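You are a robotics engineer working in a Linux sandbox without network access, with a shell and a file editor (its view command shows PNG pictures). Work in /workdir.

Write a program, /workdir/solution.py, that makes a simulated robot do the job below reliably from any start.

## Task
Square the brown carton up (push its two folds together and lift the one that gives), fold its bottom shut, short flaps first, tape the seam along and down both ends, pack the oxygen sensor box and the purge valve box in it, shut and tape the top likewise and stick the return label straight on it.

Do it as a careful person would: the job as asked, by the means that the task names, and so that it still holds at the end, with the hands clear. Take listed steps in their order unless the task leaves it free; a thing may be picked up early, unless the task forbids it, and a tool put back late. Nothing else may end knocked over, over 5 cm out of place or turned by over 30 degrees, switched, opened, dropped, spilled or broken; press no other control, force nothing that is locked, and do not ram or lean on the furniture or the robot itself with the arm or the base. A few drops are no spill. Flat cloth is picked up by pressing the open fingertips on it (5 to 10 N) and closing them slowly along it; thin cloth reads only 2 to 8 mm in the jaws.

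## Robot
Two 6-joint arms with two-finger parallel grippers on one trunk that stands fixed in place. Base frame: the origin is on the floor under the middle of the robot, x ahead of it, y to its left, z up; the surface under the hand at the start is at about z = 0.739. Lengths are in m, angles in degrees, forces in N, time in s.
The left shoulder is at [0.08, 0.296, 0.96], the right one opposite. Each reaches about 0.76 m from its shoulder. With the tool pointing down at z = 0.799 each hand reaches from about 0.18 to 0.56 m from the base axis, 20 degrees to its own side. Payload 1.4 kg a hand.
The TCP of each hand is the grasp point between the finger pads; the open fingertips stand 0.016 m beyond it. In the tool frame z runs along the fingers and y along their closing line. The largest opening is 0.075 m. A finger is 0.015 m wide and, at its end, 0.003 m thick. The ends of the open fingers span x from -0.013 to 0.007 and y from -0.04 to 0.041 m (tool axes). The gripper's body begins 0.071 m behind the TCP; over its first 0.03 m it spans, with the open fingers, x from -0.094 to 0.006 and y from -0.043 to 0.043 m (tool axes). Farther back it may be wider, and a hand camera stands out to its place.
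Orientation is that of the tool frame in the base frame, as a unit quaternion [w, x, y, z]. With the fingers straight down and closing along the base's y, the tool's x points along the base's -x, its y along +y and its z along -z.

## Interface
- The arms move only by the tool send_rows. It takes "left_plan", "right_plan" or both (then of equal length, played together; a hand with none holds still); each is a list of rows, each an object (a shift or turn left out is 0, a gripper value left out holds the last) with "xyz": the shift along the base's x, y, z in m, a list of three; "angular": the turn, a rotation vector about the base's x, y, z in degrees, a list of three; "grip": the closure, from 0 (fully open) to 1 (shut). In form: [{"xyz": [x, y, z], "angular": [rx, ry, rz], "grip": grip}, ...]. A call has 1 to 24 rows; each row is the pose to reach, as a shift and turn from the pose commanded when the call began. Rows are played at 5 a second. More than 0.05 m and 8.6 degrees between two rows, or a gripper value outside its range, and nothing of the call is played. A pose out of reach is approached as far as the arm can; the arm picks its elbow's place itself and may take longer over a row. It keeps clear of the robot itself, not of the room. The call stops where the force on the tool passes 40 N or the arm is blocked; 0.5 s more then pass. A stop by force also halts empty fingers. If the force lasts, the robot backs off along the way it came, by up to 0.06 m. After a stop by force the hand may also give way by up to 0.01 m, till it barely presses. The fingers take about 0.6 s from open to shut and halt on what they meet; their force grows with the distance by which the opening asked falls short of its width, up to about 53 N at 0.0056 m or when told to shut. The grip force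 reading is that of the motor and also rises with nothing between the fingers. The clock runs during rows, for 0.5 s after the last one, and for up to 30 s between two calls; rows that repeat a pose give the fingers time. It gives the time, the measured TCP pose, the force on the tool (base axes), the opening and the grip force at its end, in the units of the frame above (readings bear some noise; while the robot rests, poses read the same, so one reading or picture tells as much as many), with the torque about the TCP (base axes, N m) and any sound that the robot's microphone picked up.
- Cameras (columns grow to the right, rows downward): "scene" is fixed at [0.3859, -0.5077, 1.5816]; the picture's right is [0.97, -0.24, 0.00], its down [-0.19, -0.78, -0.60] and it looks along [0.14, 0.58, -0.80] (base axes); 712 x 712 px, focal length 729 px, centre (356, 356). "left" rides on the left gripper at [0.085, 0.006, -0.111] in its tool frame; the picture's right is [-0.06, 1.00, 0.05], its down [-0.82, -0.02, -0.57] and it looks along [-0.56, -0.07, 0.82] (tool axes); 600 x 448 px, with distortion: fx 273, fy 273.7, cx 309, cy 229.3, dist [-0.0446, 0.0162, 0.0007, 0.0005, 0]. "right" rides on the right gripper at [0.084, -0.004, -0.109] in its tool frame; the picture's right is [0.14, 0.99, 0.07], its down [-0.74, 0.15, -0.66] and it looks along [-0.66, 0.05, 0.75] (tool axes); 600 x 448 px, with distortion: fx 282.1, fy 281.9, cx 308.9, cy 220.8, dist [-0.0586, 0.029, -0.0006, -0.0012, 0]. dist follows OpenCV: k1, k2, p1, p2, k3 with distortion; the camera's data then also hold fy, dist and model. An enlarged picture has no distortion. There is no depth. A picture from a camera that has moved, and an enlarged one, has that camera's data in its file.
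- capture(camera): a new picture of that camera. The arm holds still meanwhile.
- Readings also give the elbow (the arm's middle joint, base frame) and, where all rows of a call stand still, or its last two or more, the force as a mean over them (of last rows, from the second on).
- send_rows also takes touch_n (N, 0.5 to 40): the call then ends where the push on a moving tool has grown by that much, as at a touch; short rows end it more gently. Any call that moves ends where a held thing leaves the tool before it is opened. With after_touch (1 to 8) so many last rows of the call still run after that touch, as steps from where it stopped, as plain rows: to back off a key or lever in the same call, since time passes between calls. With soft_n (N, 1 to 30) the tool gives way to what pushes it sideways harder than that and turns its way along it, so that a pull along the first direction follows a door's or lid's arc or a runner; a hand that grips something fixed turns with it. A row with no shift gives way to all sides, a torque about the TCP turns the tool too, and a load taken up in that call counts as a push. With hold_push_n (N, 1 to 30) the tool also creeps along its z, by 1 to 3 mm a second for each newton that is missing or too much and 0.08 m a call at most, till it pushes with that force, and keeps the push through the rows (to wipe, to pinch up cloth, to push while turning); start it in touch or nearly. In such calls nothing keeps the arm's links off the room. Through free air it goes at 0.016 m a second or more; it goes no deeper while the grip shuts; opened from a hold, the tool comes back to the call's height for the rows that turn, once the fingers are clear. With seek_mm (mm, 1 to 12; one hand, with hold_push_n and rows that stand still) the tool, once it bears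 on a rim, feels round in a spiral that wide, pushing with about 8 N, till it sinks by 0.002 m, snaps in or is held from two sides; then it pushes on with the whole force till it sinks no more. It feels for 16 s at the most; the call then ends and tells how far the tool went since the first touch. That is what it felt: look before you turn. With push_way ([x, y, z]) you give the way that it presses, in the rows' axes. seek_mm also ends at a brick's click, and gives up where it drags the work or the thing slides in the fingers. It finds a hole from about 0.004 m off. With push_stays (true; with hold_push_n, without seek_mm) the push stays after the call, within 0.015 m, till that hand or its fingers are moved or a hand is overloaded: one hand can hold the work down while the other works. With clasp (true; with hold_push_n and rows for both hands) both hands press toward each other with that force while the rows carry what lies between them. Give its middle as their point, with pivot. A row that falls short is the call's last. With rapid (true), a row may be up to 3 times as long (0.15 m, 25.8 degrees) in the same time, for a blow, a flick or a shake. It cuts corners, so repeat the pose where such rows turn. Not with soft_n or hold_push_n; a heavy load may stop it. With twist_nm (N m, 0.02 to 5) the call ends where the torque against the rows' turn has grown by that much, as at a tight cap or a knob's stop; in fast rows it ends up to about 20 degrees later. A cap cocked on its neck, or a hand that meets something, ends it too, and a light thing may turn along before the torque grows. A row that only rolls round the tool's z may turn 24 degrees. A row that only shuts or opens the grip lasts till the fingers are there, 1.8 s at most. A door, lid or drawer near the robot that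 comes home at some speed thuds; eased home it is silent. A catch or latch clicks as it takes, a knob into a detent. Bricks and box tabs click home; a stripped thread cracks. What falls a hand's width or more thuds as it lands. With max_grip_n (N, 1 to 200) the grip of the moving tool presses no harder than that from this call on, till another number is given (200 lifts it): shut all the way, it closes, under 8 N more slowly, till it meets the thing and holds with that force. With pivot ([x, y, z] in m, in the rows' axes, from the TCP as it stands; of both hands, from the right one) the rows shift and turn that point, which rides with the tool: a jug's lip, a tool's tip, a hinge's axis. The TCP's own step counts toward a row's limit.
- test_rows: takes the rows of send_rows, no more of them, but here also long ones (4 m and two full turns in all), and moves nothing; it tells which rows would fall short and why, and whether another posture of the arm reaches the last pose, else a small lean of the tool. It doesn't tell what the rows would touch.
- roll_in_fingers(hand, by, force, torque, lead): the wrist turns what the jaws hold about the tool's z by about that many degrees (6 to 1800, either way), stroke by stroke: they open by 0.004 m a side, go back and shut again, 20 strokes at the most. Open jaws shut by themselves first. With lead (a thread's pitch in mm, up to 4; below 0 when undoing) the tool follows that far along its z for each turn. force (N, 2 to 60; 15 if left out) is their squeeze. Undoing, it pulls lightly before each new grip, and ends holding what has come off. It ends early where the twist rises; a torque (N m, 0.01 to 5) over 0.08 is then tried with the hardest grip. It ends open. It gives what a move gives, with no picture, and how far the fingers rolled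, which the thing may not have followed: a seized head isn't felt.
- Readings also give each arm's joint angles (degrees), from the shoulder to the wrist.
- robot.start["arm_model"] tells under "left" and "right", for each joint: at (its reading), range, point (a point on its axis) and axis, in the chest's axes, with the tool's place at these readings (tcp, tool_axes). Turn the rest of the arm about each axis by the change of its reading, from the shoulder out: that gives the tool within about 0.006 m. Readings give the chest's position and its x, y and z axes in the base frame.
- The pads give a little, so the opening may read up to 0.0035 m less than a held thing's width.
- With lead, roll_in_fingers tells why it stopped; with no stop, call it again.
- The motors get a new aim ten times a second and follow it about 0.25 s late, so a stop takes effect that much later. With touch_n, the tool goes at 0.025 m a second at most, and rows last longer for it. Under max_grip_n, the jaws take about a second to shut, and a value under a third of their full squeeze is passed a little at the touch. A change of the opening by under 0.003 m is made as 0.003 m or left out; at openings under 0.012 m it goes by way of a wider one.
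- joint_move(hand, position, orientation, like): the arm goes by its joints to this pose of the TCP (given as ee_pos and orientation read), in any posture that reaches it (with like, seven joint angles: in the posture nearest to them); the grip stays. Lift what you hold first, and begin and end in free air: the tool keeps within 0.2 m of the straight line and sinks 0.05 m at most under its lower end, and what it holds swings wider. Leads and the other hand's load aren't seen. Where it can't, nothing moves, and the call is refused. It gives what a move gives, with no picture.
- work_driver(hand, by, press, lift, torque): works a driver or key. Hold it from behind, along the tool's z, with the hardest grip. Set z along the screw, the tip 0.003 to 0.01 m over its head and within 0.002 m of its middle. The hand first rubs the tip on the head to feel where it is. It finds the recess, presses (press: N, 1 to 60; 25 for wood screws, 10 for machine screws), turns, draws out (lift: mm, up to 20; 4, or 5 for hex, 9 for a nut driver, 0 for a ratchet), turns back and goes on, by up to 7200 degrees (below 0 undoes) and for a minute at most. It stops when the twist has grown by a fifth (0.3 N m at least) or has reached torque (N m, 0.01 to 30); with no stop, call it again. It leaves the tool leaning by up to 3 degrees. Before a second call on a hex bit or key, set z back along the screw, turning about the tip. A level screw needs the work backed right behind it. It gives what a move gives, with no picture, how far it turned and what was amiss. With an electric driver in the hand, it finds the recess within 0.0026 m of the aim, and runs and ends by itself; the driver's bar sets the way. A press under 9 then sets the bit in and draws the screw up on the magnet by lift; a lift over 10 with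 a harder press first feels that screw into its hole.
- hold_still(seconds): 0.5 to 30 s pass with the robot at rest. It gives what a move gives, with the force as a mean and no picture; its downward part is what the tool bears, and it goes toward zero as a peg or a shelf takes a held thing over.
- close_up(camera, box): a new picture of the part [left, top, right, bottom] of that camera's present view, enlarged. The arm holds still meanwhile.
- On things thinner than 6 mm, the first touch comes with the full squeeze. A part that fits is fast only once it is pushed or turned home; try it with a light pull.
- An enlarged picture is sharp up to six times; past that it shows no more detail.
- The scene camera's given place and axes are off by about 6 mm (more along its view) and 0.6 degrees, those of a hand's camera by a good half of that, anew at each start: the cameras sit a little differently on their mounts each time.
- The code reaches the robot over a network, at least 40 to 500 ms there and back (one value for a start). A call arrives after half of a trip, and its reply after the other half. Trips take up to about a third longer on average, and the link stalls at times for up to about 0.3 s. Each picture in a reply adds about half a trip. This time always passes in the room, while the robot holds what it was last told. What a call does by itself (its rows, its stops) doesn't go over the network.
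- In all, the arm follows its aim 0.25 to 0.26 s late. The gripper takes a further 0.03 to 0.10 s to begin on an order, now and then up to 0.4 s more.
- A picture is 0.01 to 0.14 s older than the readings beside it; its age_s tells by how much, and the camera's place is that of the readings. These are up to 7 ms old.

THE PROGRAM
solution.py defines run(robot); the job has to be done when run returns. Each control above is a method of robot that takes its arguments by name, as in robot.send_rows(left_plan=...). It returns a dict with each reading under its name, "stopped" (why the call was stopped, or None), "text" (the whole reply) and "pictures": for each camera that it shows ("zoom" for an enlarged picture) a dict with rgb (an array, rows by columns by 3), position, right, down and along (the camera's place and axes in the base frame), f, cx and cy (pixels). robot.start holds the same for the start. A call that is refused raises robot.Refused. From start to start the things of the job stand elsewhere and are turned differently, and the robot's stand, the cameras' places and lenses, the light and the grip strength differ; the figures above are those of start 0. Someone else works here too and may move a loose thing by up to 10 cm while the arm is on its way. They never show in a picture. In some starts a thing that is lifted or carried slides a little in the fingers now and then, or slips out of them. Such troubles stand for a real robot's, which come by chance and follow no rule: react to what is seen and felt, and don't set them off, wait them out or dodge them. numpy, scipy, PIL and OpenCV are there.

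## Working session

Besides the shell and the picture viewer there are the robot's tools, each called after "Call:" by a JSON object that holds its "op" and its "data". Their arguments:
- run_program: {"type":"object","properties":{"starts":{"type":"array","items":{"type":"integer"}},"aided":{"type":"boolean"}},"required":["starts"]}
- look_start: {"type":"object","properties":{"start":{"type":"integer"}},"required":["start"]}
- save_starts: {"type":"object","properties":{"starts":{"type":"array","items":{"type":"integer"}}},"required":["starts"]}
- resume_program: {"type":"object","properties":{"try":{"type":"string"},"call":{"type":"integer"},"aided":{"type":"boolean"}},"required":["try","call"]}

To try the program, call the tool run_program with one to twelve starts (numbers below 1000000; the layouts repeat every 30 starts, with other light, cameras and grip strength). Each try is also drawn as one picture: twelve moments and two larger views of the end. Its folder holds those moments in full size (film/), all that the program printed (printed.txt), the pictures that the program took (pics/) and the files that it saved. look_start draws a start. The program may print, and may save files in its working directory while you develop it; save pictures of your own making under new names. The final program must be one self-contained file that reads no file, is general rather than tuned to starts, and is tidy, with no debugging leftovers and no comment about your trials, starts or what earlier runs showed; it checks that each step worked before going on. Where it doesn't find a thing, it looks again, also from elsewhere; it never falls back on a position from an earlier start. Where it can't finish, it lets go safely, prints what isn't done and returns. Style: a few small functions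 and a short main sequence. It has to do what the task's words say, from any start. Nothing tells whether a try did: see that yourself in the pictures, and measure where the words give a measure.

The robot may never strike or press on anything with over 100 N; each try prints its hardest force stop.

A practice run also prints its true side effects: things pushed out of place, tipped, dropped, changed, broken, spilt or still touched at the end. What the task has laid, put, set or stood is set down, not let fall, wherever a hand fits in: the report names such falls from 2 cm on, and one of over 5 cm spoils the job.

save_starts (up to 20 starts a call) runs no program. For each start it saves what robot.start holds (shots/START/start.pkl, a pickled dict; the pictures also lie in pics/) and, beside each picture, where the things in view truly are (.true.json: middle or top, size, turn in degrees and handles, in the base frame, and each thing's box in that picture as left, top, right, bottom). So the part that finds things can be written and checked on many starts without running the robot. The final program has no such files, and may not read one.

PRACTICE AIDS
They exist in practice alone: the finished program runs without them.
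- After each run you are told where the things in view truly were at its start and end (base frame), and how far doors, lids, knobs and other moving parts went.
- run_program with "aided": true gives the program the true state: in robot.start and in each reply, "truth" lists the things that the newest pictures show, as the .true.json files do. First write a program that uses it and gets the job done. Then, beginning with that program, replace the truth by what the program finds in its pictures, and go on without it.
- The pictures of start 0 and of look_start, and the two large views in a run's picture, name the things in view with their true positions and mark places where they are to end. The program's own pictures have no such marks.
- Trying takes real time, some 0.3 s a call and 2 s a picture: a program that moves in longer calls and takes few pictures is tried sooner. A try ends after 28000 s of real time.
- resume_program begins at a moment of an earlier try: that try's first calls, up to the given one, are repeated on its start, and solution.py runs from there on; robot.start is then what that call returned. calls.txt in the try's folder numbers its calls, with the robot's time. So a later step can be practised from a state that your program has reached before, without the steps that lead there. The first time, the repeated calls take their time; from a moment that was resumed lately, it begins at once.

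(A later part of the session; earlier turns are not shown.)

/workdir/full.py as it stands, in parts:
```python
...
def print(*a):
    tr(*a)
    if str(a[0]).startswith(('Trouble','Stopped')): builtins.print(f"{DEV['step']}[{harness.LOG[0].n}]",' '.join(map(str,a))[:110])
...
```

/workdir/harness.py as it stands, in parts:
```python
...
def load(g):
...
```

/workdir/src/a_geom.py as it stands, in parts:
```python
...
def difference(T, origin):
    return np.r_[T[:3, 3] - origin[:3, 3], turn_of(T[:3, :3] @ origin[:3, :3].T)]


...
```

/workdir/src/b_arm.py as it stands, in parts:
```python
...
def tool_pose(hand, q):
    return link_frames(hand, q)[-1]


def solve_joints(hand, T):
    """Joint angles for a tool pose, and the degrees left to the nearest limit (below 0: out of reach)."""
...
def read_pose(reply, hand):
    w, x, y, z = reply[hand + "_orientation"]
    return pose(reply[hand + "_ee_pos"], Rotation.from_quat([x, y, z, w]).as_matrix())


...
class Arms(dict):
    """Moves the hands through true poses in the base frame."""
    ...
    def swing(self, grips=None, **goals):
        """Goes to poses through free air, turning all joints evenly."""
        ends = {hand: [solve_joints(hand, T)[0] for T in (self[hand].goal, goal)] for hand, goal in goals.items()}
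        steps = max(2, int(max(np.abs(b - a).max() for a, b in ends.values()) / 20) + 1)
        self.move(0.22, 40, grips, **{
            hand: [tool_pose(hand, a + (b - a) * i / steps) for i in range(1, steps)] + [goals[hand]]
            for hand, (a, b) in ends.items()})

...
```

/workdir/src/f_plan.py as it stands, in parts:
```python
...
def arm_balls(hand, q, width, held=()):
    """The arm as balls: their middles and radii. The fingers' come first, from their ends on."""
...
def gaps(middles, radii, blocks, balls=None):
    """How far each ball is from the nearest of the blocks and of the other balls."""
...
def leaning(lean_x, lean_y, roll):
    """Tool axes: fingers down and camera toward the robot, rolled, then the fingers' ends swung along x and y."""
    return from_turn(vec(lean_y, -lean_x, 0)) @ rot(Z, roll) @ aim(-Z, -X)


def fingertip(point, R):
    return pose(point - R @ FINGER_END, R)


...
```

```bash
cd /workdir && cat > solution.py <<'E'
import sys; sys.path.insert(0,'/workdir')
import harness,pickle,time; harness.load(globals())
def run(robot):
    dice=np.random.default_rng(1); S={h:read_pose(robot.start,h) for h in HANDS}; A=Arms(robot); out=[]
    def note(*a): pass
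    A.swing(dict(left=1,right=1),left=tool_pose('left',vec(-15,10,90,60,0,0)),right=tool_pose('right',vec(0,10,90,60,0,0)))
    S={h:A[h].told for h in HANDS}; t0=time.time()
    while len(out)<700 and time.time()-t0<450:
        c=vec(dice.uniform(0.33,0.5),dice.uniform(-0.15,0.05),dice.uniform(0.85,1.05)); T={}
        for h in HANDS: T[h]=fingertip(c+vec(*dice.uniform(-0.08,0.08,3))+0.03*SIDE[h]*Y,leaning(dice.uniform(-10,70),dice.uniform(-20,60)*-SIDE[h],dice.uniform(-110,110)))
        q={h:solve_joints(h,T[h]) for h in HANDS}
        if min(q[h][1] for h in HANDS)<8: continue
        b={h:arm_balls(h,q[h][0],0.0) for h in HANDS}; g=gaps(*b['left'],[],b['right']).min()
        if not -0.03<g<0.05: continue
        rows={h+'_plan':[dict(xyz=d[:3].tolist(),angular=d[3:].tolist())] for h in HANDS for d in [difference(T[h],S[h])]}
        try: r=robot.test_rows(**rows)['text']
        except robot.Refused as e: r='REF '+str(e)
        out.append((T,g,r))
    pickle.dump((S,out),open('tests.pkl','wb')); print(len(out))
E
```

```text
(no output)
```

Call:
{"op": "run_program", "data": {"starts": [0], "aided": true}}

```text
start 0: the program ran to its end; ended at 112 s after 701 calls; force stops 0; side effects: none; picture: runs/084_start0/film.png
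truly, at the start (base frame, m): brown carton middle [0.465, -0.003, 0.741], turned -92.0 degrees; oxygen sensor box middle [0.473, 0.309, 0.757], turned 55.0 degrees; brown carton inside top [0.42, -0.001, 0.827], turned -92.0 degrees; purge valve box middle [0.351, 0.18, 0.76], turned -25.0 degrees; return label middle [0.58, 0.249, 0.814], turned -88.0 degrees; brown carton front bottom flap middle [0.371, 0.001, 0.741], turned to 0.0 degrees (shut 90.0, open 0.0); brown carton left bottom flap middle [0.376, 0.036, 0.748], turned to 0.0 degrees (shut 90.0, open 0.0); brown carton back bottom flap middle [0.364, -0.168, 0.751], turned to 0.0 degrees (shut 90.0, open 0.0); brown carton right bottom flap middle [0.366, -0.204, 0.744], turned to -0.0 degrees (shut 90.0, open 0.0); brown carton left wall middle [0.466, 0.033, 0.748], turned to 2.0 degrees (shut 90.0, open 0.0); brown carton back wall middle [0.458, -0.172, 0.751], turned to 178.0 degrees (shut 90.0, open 0.0); brown carton right wall middle [0.456, -0.208, 0.744], turned to 2.0 degrees (shut 90.0, open 0.0); brown carton left top flap middle [0.556, 0.029, 0.748], turned to 0.0 degrees (shut 90.0, open 0.0); brown carton front top flap middle [0.558, -0.006, 0.741], turned to 0.0 degrees (shut 90.0, open 0.0); brown carton back top flap middle [0.551, -0.176, 0.751], turned to 0.0 degrees (shut 90.0, open 0.0); label feeder middle [0.606, 0.25, 0.776], turned -88.0 degrees
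truly, at the end (base frame, m): brown carton middle [0.465, -0.003, 0.741], turned -92.0 degrees; oxygen sensor box middle [0.473, 0.309, 0.757], turned 55.0 degrees; brown carton inside top [0.42, -0.001, 0.827], turned -92.0 degrees; purge valve box middle [0.351, 0.18, 0.76], turned -25.0 degrees; return label middle [0.58, 0.249, 0.814], turned -88.0 degrees; brown carton right wall middle [0.456, -0.208, 0.744], turned to 2.0 degrees (shut 90.0, open 0.0); brown carton right bottom flap middle [0.366, -0.204, 0.744], turned to -0.0 degrees (shut 90.0, open 0.0); brown carton back wall middle [0.458, -0.172, 0.751], turned to 178.0 degrees (shut 90.0, open 0.0); brown carton back bottom flap middle [0.364, -0.168, 0.751], turned to 0.0 degrees (shut 90.0, open 0.0); red tape gun middle [0.543, -0.431, 0.768], turned 33.0 degrees; brown carton right top flap middle [0.546, -0.211, 0.744], turned to -0.0 degrees (shut 90.0, open 0.0); label feeder middle [0.606, 0.25, 0.776], turned -88.0 degrees; brown carton left bottom flap middle [0.376, 0.036, 0.748], turned to 0.0 degrees (shut 90.0, open 0.0); brown carton back top flap middle [0.551, -0.176, 0.751], turned to 0.0 degrees (shut 90.0, open 0.0); brown carton left wall middle [0.466, 0.033, 0.748], turned to 2.0 degrees (shut 90.0, open 0.0); brown carton front bottom flap middle [0.371, 0.001, 0.741], turned to 0.0 degrees (shut 90.0, open 0.0)
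truly, parts that move: brown carton front bottom flap turns from 90 (shut) to 0 (open) degrees: 0 at the start, 0 to 0 on the way, 0 at the end; brown carton left bottom flap turns from 90 (shut) to 0 (open) degrees: 0 at the start, 0 to 0 on the way, 0 at the end; brown carton back bottom flap turns from 90 (shut) to 0 (open) degrees: 0 at the start, 0 to 0 on the way, 0 at the end; brown carton right bottom flap turns from 90 (shut) to 0 (open) degrees: -0 at the start, -0 to -0 on the way, -0 at the end; brown carton left wall turns from 90 (shut) to 0 (open) degrees: 2 at the start, 2 to 2 on the way, 2 at the end; brown carton back wall turns from 90 (shut) to 0 (open) degrees: 178 at the start, 178 to 178 on the way, 178 at the end; brown carton right wall turns from 90 (shut) to 0 (open) degrees: 2 at the start, 2 to 2 on the way, 2 at the end; brown carton left top flap turns from 90 (shut) to 0 (open) degrees: 0 at the start, 0 to 0 on the way, 0 at the end
700
```

```bash
cd /workdir && python3 - <<'E'
import pickle,re,collections,numpy as np
S,out=pickle.load(open('runs/084_start0/tests.pkl','rb'))
c=collections.Counter(re.sub(r'-?[0-9.]+','N',r)[:260] for _,_,r in out)
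for k,n in c.most_common(6): print(n,repr(k))
g=np.array([o[1] for o in out]); m=np.array(['other arm' in o[2] for o in out])
for a in np.arange(-0.03,0.05,0.01): k=(g>=a)&(g<a+0.01); print('%.2f'%a,k.sum(),m[k].sum())
E
```

```text
576 'every row is in reach'
78 'left hand would fall short: row N (row N: the arm would meet the other arm; short by N m and N degrees; another posture of the arm reaches the last pose)\nright hand would fall short: row N (row N: the arm would meet the other arm; short by N m and N degrees; a'
22 'left hand would fall short: row N (row N: the arm would meet the other arm; short by N m and N degrees; another posture of the arm reaches the last pose)'
19 'right hand would fall short: row N (row N: the arm would meet the other arm; short by N m and N degrees; another posture of the arm reaches the last pose)'
3 "left hand would fall short: row N (row N: the arm would meet the robot's body; short by N m and N degrees; no clear posture reaches the last pose from here; it does with the tool turned by [N, N, N] degrees about the base axes)"
2 "right hand would fall short: row N (row N: the arm would meet the robot's body; short by N m and N degrees; no clear posture reaches the last pose from here; it does with the tool turned by [N, N, N] degrees about the base axes)"
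-0.03 114 62
-0.02 83 34
-0.01 93 16
0.00 87 4
0.01 67 2
0.02 83 0
0.03 90 1
0.04 83 0
```

```bash
cd /workdir && ls && wc -l src/*.py && cat go.sh full.py whole.py
```

```text
__pycache__
cache
dev.py
dry.py
exp.py
full.py
go.sh
harness.py
lg.py
off.py
pics
runs
sheet.py
shots
solution.py
src
start0
tmp
v.sh
whole.py
  139 src/a_geom.py
  232 src/b_arm.py
   66 src/c2_shapes.py
  127 src/c_camera.py
   83 src/e2_find.py
  115 src/e_fit.py
  102 src/f_plan.py
   91 src/g2_room.py
  187 src/g_bench.py
   73 src/h0_open.py
  110 src/h_turn.py
  138 src/i_flaps.py
  118 src/j_tape.py
   88 src/k_pack.py
   69 src/l_label.py
   66 src/m_main.py
 1804 total
#!/bin/bash
# go.sh UNTIL [run step]
F=None; [ -n "$2" ] && F="('$2',$3)" && python3 -c "import pickle;print('call',pickle.load(open('/workdir/runs/$2/step_$3.pkl','rb'))[0])"
printf "import sys; sys.path.insert(0,'/workdir')\nFROM=$F; UNTIL=$1\nexec(open('/workdir/full.py').read())\n$4\n_go=run\ndef run(robot): _go(robot)\n" > /workdir/solution.py
# development wrapper for whole runs; exec'd by solution.py after FROM, UNTIL are set
import harness,dev,time,pickle,traceback,builtins,glob,shutil
harness.load(globals()); _NAMES=NAMES; exec(open('/workdir/exp.py').read()); TRUE=NAMES; NAMES=_NAMES
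TRACE=open('trace.txt','a'); DEV['step']=0
def tr(*a): builtins.print(f"{DEV['step']}[{harness.LOG[0].n}]",*a,file=TRACE,flush=True)
def print(*a):
    tr(*a)
    if str(a[0]).startswith(('Trouble','Stopped')): builtins.print(f"{DEV['step']}[{harness.LOG[0].n}]",' '.join(map(str,a))[:110])
harness.print=tr
def note(what,hand,value,least=0.0):
    if value>=least: tr(f'{what} {hand} {value:.2f}')
def probe(tag,expect=None):
    R=DEV['R']
    if not R.truth: return tr(tag,DEV['B'].carton.frame[:3,3],'%.0f'%heading(DEV['B'].carton.frame[:3,0]),'open %.0f'%DEV['B'].carton.opening,DEV['B'].carton.flaps.round().astype(int))
    try:
        e=expect or DEV['B'].carton; t=canon(Carton(*harness.true_carton(R,globals(),None if tag=='seen' else 'scene')),e); d=difference(t.frame,e.frame)
        tr(f"{tag}: off {(d[:3]*1000).round().astype(int)} {d[3:].round().astype(int)} open {t.opening:.0f}/{e.opening:.0f} flaps {t.flaps[:4].round().astype(int)}",e.flaps[:4].round().astype(int) if tag=='seen' else '')
    except Exception as x: tr(tag,'no truth')
def probe_thing(k):
    R=DEV['R']; t=R.truth and R.fresh.get(TRUE[k])
    if t and k in DEV['B'].things:
        d=inv(DEV['B'].things[k][0])@R.mem['W']@pose(t['centre'],rot(Z,t['yaw']+90*(k=='label'))); tr(k,'off',(1000*d[:3,3]).round().astype(int),'%.0f'%wrap(heading(d[:3,0]),180),'tilt',t['tilt'])
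    elif t: tr(k,t['centre'],t['yaw'],t['tilt'])
def probe_survey(B,views):
    R=DEV['R']; DEV['B']=B; dev.saveviews(views,R.truth)
    if R.truth:
        c=R.truth['brown carton']; R.mem['C']=C=B.carton.front(); R.mem['W']=C@inv(pose([*c['centre'][:2],c['foot_top_z'][0]],rot(Z,harness.true_yaw(R))))
        tr('calibrated',(1000*(C[:3,3]-[*c['centre'][:2],c['foot_top_z'][0]])).round(),turn_of(R.mem['W'][:3,:3]).round(1))
_init=View.__init__
def _keep(s,arms,hand):
    _init(s,arms,hand)
    if 'B' in DEV: pickle.dump(({k:x for k,x in s.__dict__.items() if k not in('tones','maps')},plain(DEV['B']),DEV['R'].truth and DEV['R'].fresh),open(f"view_{DEV['R'].n}.pkl",'wb'))
View.__init__=_keep
def plain(B): return {k:(v.__dict__ if k in('carton','spots') else v) for k,v in B.__dict__.items() if k!='arms'}
def revive(d,A):
    B=Bench.__new__(Bench); B.__dict__.update(d); B.arms=A; B.carton=Carton(**d['carton']); B.spots=Spots.__new__(Spots); B.spots.__dict__.update(d.get('spots',{})); return B
_run,_attempt=run,attempt
def attempt(B,step):
    k=DEV['step']=[s for _,s in ALL].index(step)
    pickle.dump((DEV['R'].n,plain(B),{h:a.__dict__ for h,a in B.arms.items()}),open(f'step_{k}.pkl','wb')); tr('STEP',ALL[k][0])
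    _attempt(B,step)
ALL=STEPS; STEPS=ALL[FROM[1] if FROM else 0:UNTIL]
def run(robot):
    global survey,Arms
    t0=time.time(); shutil.copytree('/workdir/src','src',dirs_exist_ok=True)
    if FROM:
        n,d,arms=pickle.load(open(f'/workdir/runs/{FROM[0]}/step_{FROM[1]}.pkl','rb')); R,A=harness.begin(robot,globals(),FROM[0],n)
        for h in A: A[h].__dict__.update(arms[h]); A[h].note(R.start)
        B=DEV['B']=revive(d,A); survey=lambda arms:B
    else: R,A=harness.begin(robot,globals())
    DEV['R']=R; Arms=lambda robot:A
    try:
        if FROM and 'prepare' in globals(): prepare(B)
        _run(R)
    except Exception: tr(traceback.format_exc()); builtins.print(traceback.format_exc()[-500:])
    builtins.print('calls',R.n,'%.0f s real'%(time.time()-t0))
"""dry run of the whole job on recorded layouts: whole.py first last layouts..."""
import os; os.environ['OMP_NUM_THREADS']=os.environ['OPENBLAS_NUM_THREADS']='1'
exec(open('/workdir/off.py').read())
import time
LAY=pickle.load(open('/workdir/cache/lay.pkl','rb')); OUT=[]
LIM={'way':0.9,'spot':0,'place':0,'fold':3,'brace':1.5,'box grasp':1.5,'rise':2,'clasp':2,'pinch [':1,'slide':2,'label':1,'beside':0.7}
def note(what,hand,value,least=0):
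    for k,l in LIM.items():
        if what.startswith(k) and value>=l: OUT.append(f"{what if k in('spot','place','label') else k} {hand[:2]} {value:.1f}")
def probe(*a): pass
probe_thing=probe_tape=probe
Bench.find=lambda *a:None
Bench.see_carton=lambda s,*a:[s.look(h,s.carton.frame[:3,3],vec(*SIDES[0])+0.5*SIDE[h]*Y,0.4) for h in HANDS]
View=lambda *a:None
def _take(s,name,hand,grasp,width,force): s.loads[hand]=name,grasp; s.arms.grip(hand,1-width/0.075)
Bench.take=_take
def bench_of(s):
    C,things,E=LAY[s]; st=dev.start(s); R=FakeRobot(st); A=R.A=Arms(R)
    for h in HANDS: A[h].mount=inv(A[h].read)@camera_pose(st['pictures'][h])
    A.swing(dict(left=1,right=1),**{h:tool_pose(h,vec(*q)) for h,q in zip(HANDS,LOOKOUTS[-1])})
    B=Bench(A,C,E); B.things=dict(things)
    B.things['leaflet']=things['leaflet'][0]@turned(Y,-60)@pose((0.15,0,-0.02)),vec(0.15,0.22,0.02)
    B.things['feeder']=things['label'][0]@pose((0.026,0,-FEEDER[2])),FEEDER; B.spots=Spots(B); return B
if __name__=='__main__':
  for s in map(int,sys.argv[2:]):
    t0=time.time(); OUT.clear(); B=bench_of(s)
    for k,(name,step) in enumerate(STEPS[:int(sys.argv[1])]):
        OUT.append(f'#{k}')
        try: step(B)
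        except Failed as e: OUT.append(f'FAILED {e}')
    print(s,'; '.join(OUT).replace('; #',' #').replace('  ',' '),'%.0fs %d calls'%(time.time()-t0,B.arms.robot.n),flush=True)
```

```bash
cd /workdir && cat src/a_geom.py src/b_arm.py
```

```text
import numpy as np
import cv2
from scipy.optimize import least_squares
from scipy.spatial.transform import Rotation

HANDS = ("left", "right")
X, Y, Z = np.eye(3)


class Failed(Exception):
    """A step of the job could not be done."""


class Stopped(Failed):
    """The robot ended a move early."""


class Slipped(Failed):
    """A thing has left the hand."""


# ------------------------------------- geometry (for single items and for stacks)

def vec(*values):
    return np.stack(np.broadcast_arrays(*values), axis=-1).astype(float)


def length(v):
    return np.linalg.norm(v, axis=-1)


def unit(v):
    return np.asarray(v, float) / length(v)[..., None]


def sind(degrees):
    return np.sin(np.radians(degrees))


def cosd(degrees):
    return np.cos(np.radians(degrees))


def angle_of(y, x):
    return np.degrees(np.arctan2(y, x))


def heading(v):
    return angle_of(v[..., 1], v[..., 0])


def wrap(degrees, period=360.0):
    return (degrees + period / 2) % period - period / 2


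def from_turn(turn):
    turn = np.radians(np.asarray(turn, float))
    return Rotation.from_rotvec(turn.reshape(-1, 3)).as_matrix().reshape(turn.shape + (3,))


def turn_of(R):
    return np.degrees(Rotation.from_matrix(R.reshape(-1, 3, 3)).as_rotvec()).reshape(R.shape[:-1])


def rot(axis, degrees):
    return from_turn(unit(axis) * np.asarray(degrees, float)[..., None])


def pose(p=(0, 0, 0), R=np.eye(3)):
    T = np.zeros(np.broadcast_shapes(np.shape(p)[:-1], R.shape[:-2]) + (4, 4))
    T[..., :3, :3], T[..., :3, 3], T[..., 3, 3] = R, p, 1
    return T


def turned(axis, degrees):
    return pose(R=rot(axis, degrees))


def inv(T):
    return np.linalg.inv(T)


def apply(T, points):
    """One pose on any points, or a stack of poses on one point."""
    return np.asarray(points, float) @ np.swapaxes(T[..., :3, :3], -1, -2) + T[..., :3, 3]


def spread_out(T, points):
    """Each pose of a stack on all of the points."""
    return points @ np.swapaxes(T[..., :3, :3], -1, -2) + T[..., None, :3, 3]


def shifted(T, shift):
    return pose(shift) @ T


def difference(T, origin):
    return np.r_[T[:3, 3] - origin[:3, 3], turn_of(T[:3, :3] @ origin[:3, :3].T)]


def close_to(T, other, distance, degrees):
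    gap = difference(T, other)
    return length(gap[:3]) < distance and length(gap[3:]) < degrees


def blend(A, B, share):
    step = share * difference(B, A)
    return pose(A[:3, 3] + step[:3], from_turn(step[3:]) @ A[:3, :3])


def aim(fingers, camera_side):
    """Tool axes with z along `fingers` and x as near to `camera_side` as that allows."""
    y = unit(np.cross(fingers, camera_side))
    z = np.broadcast_to(unit(fingers), y.shape)
    return np.stack([np.cross(y, z), y, z], axis=-1)


def fit(misses, start, spread, scales, guess=None):
    """Least squares that shrug off outliers, coarse to fine; `spread` tells how far `start` may be off."""
    x, spread = np.array(start if guess is None else guess, float), np.asarray(spread, float)
    for scale in scales:
        miss = misses(x)
        slope = np.column_stack([(misses(x + step) - miss) * 1e3 for step in np.diag(spread * 1e-3)])
        weight = 1 / (scale ** 2 + miss ** 2)
        normal = slope.T @ (slope * weight[:, None]) + np.eye(len(x))
        x -= spread * np.linalg.solve(normal, slope.T @ (miss * weight) + (x - start) / spread)
    return x


def search(cost, low, high, count=300, rounds=7):
    """The values between two bounds that cost least: tried at random, then ever closer around the best."""
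    dice, low, high = np.random.default_rng(0), np.array(low, float), np.array(high, float)
    tried = dice.uniform(low, high, (2 * count, len(low)))
    for k in range(rounds):
        costs = cost(tried)
        best = tried[np.argsort(costs)[:12]]
        scatter = dice.normal(size=(count, len(low))) * (high - low) * 0.14 * 0.65 ** k * dice.uniform(0.3, 1, (count, 1))
        tried = np.r_[best, np.clip(best[dice.integers(12, size=count)] + scatter, low, high)]
    return best[0], costs.min()


# ---------------------------------------------------------------- kinematics

SIDE = {"left": 1.0, "right": -1.0}
OTHER = {"left": "right", "right": "left"}
SHOULDER_AHEAD, UPPER_ARM, FOREARM, WRIST_LINK = 0.02, 0.264, vec(0.245, 0, 0.06), 0.074
WRIST_TO_TCP = vec(0.044, 0, 0.1663)
FINGER_END = vec(0, 0, 0.016)
TOOL_AT_ZERO = np.column_stack([-Z, Y, X])
JOINT_AXES = (Z, Y, Y, Y, -Z, X)
JOINT_LOW, JOINT_HIGH = vec(-148, -88, 2, -88, -88, -118), vec(173, 118, 175, 88, 88, 118)
LINK_MASSES = ((1, 1.4, (0, 0, 0.13)), (2, 1.0, (0.12, 0, 0.05)), (3, 0.45, (0.06, 0, 0.03)),
               (4, 0.4, (0.03, 0, 0)), (6, 0.65, (-0.03, 0, -0.09)))
JOINT_STIFFNESS = np.radians(vec(78, 78, 78, 10.5, 10.5, 10.5))


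def arm_foot(hand):
    return vec(0.06, 0.3 * SIDE[hand], 0.96)


def link_frames(hand, q):
    """Frames at the six joints and at the TCP; q is counted alike on both arms."""
    frames = [pose(arm_foot(hand))]
    shifts = (0 * X, SHOULDER_AHEAD * X, UPPER_ARM * Z, FOREARM, WRIST_LINK * X, 0 * X)
    for shift, axis, angle in zip(shifts, JOINT_AXES, np.moveaxis(q - vec(0, 0, 90, 0, 0, 0), -1, 0)):
        frames.append(frames[-1] @ pose(shift, rot(axis, angle)))
    return frames[1:] + [frames[-1] @ pose(TOOL_AT_ZERO @ WRIST_TO_TCP, TOOL_AT_ZERO)]


def tool_pose(hand, q):
    return link_frames(hand, q)[-1]


def solve_joints(hand, T):
    """Joint angles for a tool pose, and the degrees left to the nearest limit (below 0: out of reach)."""
    wrist = apply(T, -WRIST_TO_TCP) - arm_foot(hand)
    yaw = heading(wrist)
    R = rot(Z, -yaw) @ T[..., :3, :3] @ TOOL_AT_ZERO.T
    pitch = wrap(angle_of(-R[..., 2, 0], R[..., 0, 0]) - 60) + 60
    swing = -np.degrees(np.arcsin(np.clip(R[..., 1, 0], -1, 1)))
    roll = angle_of(-R[..., 1, 2], R[..., 1, 1])
    out = length(wrist[..., :2]) - SHOULDER_AHEAD - WRIST_LINK * cosd(pitch)
    up = wrist[..., 2] + WRIST_LINK * sind(pitch)
    span, fore = np.hypot(out, up), length(FOREARM)
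    bend = np.degrees(np.arccos(np.clip((span ** 2 - UPPER_ARM ** 2 - fore ** 2) / (2 * UPPER_ARM * fore), -1, 1)))
    lean = angle_of(out, up) - angle_of(fore * sind(bend), UPPER_ARM + fore * cosd(bend))
    elbow = bend + angle_of(FOREARM[2], FOREARM[0])
    q = vec(yaw, lean, elbow, pitch + 90 - lean - elbow, swing, roll)
    return q, np.minimum(np.minimum(q - JOINT_LOW, JOINT_HIGH - q).min(-1), (UPPER_ARM + fore - 0.002 - span) * 500)


def within_reach(hand, T):
    """The pose itself, or the nearest one that keeps the joints off their limits."""
    q, spare = solve_joints(hand, T)
    if spare >= 1:
        return T
    low, high = np.maximum(JOINT_LOW + 1.5, vec(-180, -180, 29, -180, -180, -180)), JOINT_HIGH - 1.5

    def miss(joints):
        return difference(tool_pose(hand, joints), T) * vec(1000, 1000, 1000, 0.5, 0.5, 0.5)

    return tool_pose(hand, least_squares(miss, np.clip(q, low + 1, high - 1), bounds=(low, high), xtol=1e-4).x)


def joint_torques(frames, point, force, link=5):
    """What a force at a point of a link does to the joints before it."""
    axes = np.array([F[:3, :3] @ axis for F, axis in zip(frames, JOINT_AXES)])
    levers = point - np.array([F[:3, 3] for F in frames[:6]])
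    return np.sum(np.cross(levers, force) * axes, axis=1) * (np.arange(6) <= link)


def weight_torques(frames):
    return sum(joint_torques(frames, apply(frames[link], at), -9.81 * mass * Z, link) for link, mass, at in LINK_MASSES)


def joint_give(load, way):
    """Degrees by which the links lie off their motors: they sag under load and have some play."""
    return (vec(0.04, 0.045, 0.01, 0.2, 0.25, 0.6) * load + vec(0, 0, 0, 0.08, 0.15, 0.03) * np.tanh(load / 0.05)
            - vec(0.18, 0.04, 0, 0, 0.04, 0.03) * way)


def joint_lag(load, way):
    """Degrees by which friction keeps the motors behind their aim."""
    return way * (vec(0.25, 0.23, 0.48, 0.18, 0.44, 0.4) + vec(0, 0.055, 0, 0.22, 0, 0) * abs(load)) \
        - vec(0, 0.018, 0.008, 0, 0, 0) * load


def read_joints(reply, hand):
    a, s = reply[hand + "_joint angles"], -SIDE[hand]
    return vec(s * a[0], a[1], a[3], a[4], s * (a[5] - 90), s * a[6])


def read_pose(reply, hand):
    w, x, y, z = reply[hand + "_orientation"]
    return pose(reply[hand + "_ee_pos"], Rotation.from_quat([x, y, z, w]).as_matrix())


def camera_pose(picture):
    axes = np.column_stack([picture[axis] for axis in ("right", "down", "along")])
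    return pose(picture["position"], Rotation.from_matrix(axes).as_matrix())


# -------------------------------------------------------------------- motion

def too_long(step):
    return length(step[:3]) > 0.0495 or length(step[3:]) > 8.55


class Arm:
    """What is known of one arm: its errors, where it is meant to be and what it was told."""

    def __init__(self, hand, reply):
        self.hand, self.zero, self.eye, self.stand = hand, np.zeros(6), np.eye(4), np.eye(4)
        self.way, self.trim, self.push = np.zeros(6), np.zeros(6), np.zeros(3)
        self.told = self.goal = read_pose(reply, hand)
        self.mount, self.cast, self.unsure = np.eye(4), np.zeros(3, np.float32), False
        self.carry()
        self.note(reply)

    def carry(self, weight=0.0, middle=FINGER_END, end=FINGER_END, balls=()):
        """Tells what the hand holds, in the tool's frame: its weight, its working end and its shape."""
        self.weight, self.middle, self.end, self.held = weight, middle, end, balls

    def burden(self, frames):
        return joint_torques(frames, apply(frames[6], self.middle), -self.weight * Z) \
            + joint_torques(frames, apply(frames[6], self.end), -self.push)

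    def note(self, reply):
        self.read = read_pose(reply, self.hand)
        self.force, self.width = np.array(reply[self.hand + "_wrist_force"]), reply[self.hand + "_grip_width"]

    def joints(self):
        """The links' true angles, but for the errors of their zeros."""
        q = solve_joints(self.hand, self.read)[0]
        frames = link_frames(self.hand, q)
        return q + joint_give(weight_torques(frames) + self.burden(frames), self.way)

    def at(self):
        return self.stand @ tool_pose(self.hand, self.joints() + self.zero)

    def tip(self):
        return apply(self.at(), self.end)

    def order_for(self, T, push):
        """The pose to ask for, so that the hand truly gets to T and pushes with that force there."""
        q, before = (solve_joints(self.hand, inv(self.stand) @ place)[0] for place in (T, self.goal))
        frames = link_frames(self.hand, q)
        self.way = np.clip(self.way + (q - before) / 0.12, -1, 1)
        self.goal, self.push = T, push
        burden = self.burden(frames)
        load = weight_torques(frames) + burden
        motors = q - self.zero - joint_give(load, self.way) + joint_lag(load, self.way) - burden / JOINT_STIFFNESS + self.trim
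        return within_reach(self.hand, tool_pose(self.hand, motors))


class Arms(dict):
    """Moves the hands through true poses in the base frame."""

    def __init__(self, robot):
        super().__init__({hand: Arm(hand, robot.start) for hand in HANDS})
        self.robot = robot

    def play(self, waiting, grips, options):
        """Sends rows of ordered poses, in as many calls as it takes."""
        hands = list(waiting[0])
        while waiting:
            origin = {hand: self[hand].told for hand in hands}
            plans, last = {hand: [] for hand in hands}, {hand: np.zeros(6) for hand in hands}
            while waiting and all(len(plans[hand]) < 24 and length(last[hand][3:]) < 160 for hand in hands):
                row = {hand: difference(T, origin[hand]) for hand, T in waiting[0].items()}
                if any(too_long(row[hand] - last[hand]) for hand in hands):
                    waiting.insert(0, {hand: blend(self[hand].told, T, 0.5) for hand, T in waiting[0].items()})
                    continue
                for hand, T in waiting.pop(0).items():
                    self[hand].told, last[hand] = T, row[hand]
                    closure = {"grip": float(grips[hand])} if grips and hand in grips else {}
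                    plans[hand].append({"xyz": row[hand][:3].tolist(), "angular": row[hand][3:].tolist(), **closure})
            self.reply = self.robot.send_rows(**{hand + "_plan": rows for hand, rows in plans.items()}, **options)
            before = {hand: arm.read for hand, arm in self.items()}
            for arm in self.values():
                arm.note(self.reply)
            stopped = self.reply["stopped"] or ("out of reach" if "out of reach" in self.reply["text"] else None)
            if stopped:
                for hand in HANDS if self.reply["stopped"] else hands:
                    arm = self[hand]
                    arm.told, arm.push = arm.read if hand in hands else before[hand], np.zeros(3)
                    arm.goal, arm.unsure = arm.at(), True
                raise (Slipped if "left the tool" in stopped else Stopped)(stopped.split(";")[0])

    def move(self, speed=0.15, spin=38.0, grips=None, push=None, left=None, right=None, **options):
        """Moves one hand or both through poses, in straight lines and in step with each other."""
        goals = {hand: [goal] if isinstance(goal, np.ndarray) else list(goal)
                 for hand, goal in zip(HANDS, (left, right)) if goal is not None}
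        paths = {hand: [self[hand].goal] for hand in goals}
        for k in range(max(len(goal) for goal in goals.values())):
            legs = {hand: (paths[hand][-1], goal[min(k, len(goal) - 1)]) for hand, goal in goals.items()}
            gaps = [difference(B, A) for A, B in legs.values()]
            seconds = max(max(length(gap[:3]) / speed, length(gap[3:]) / spin) for gap in gaps)
            steps = max(1, int(np.ceil(5 * seconds - 1e-6)))
            for hand, (A, B) in legs.items():
                paths[hand] += [blend(A, B, (i + 1) / steps) for i in range(steps)]
        orders = {}
        for hand, path in paths.items():
            forces = np.linspace(self[hand].push, (push or {}).get(hand, np.zeros(3)), len(path))
            orders[hand] = [self[hand].order_for(T, force) for T, force in zip(path[1:], forces[1:])]
        self.play([dict(zip(orders, row)) for row in zip(*orders.values())], grips, options)

    def settle(self, hand):
        """In free air: takes out the offset that a stop may have left between the orders and the arm."""
        arm = self[hand]
        miss = difference(arm.at(), arm.goal)
        if arm.unsure:
            arm.unsure = False
            arm.told = pose(arm.told[:3, 3] + miss[:3], from_turn(miss[3:]) @ arm.told[:3, :3])
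            note("settle", hand, 1000 * length(miss[:3]))
            self.move(**{hand: [arm.goal] * 2})

    def swing(self, grips=None, **goals):
        """Goes to poses through free air, turning all joints evenly."""
        ends = {hand: [solve_joints(hand, T)[0] for T in (self[hand].goal, goal)] for hand, goal in goals.items()}
        steps = max(2, int(max(np.abs(b - a).max() for a, b in ends.values()) / 20) + 1)
        self.move(0.22, 40, grips, **{
            hand: [tool_pose(hand, a + (b - a) * i / steps) for i in range(1, steps)] + [goals[hand]]
            for hand, (a, b) in ends.items()})

    def press(self, **forces):
        self.move(push=forces, **{hand: [self[hand].goal] * 3 for hand in forces})

    def grip(self, hand, closure, **options):
        self.play([{hand: self[hand].told}], {hand: closure}, options)
        return self[hand].width
```

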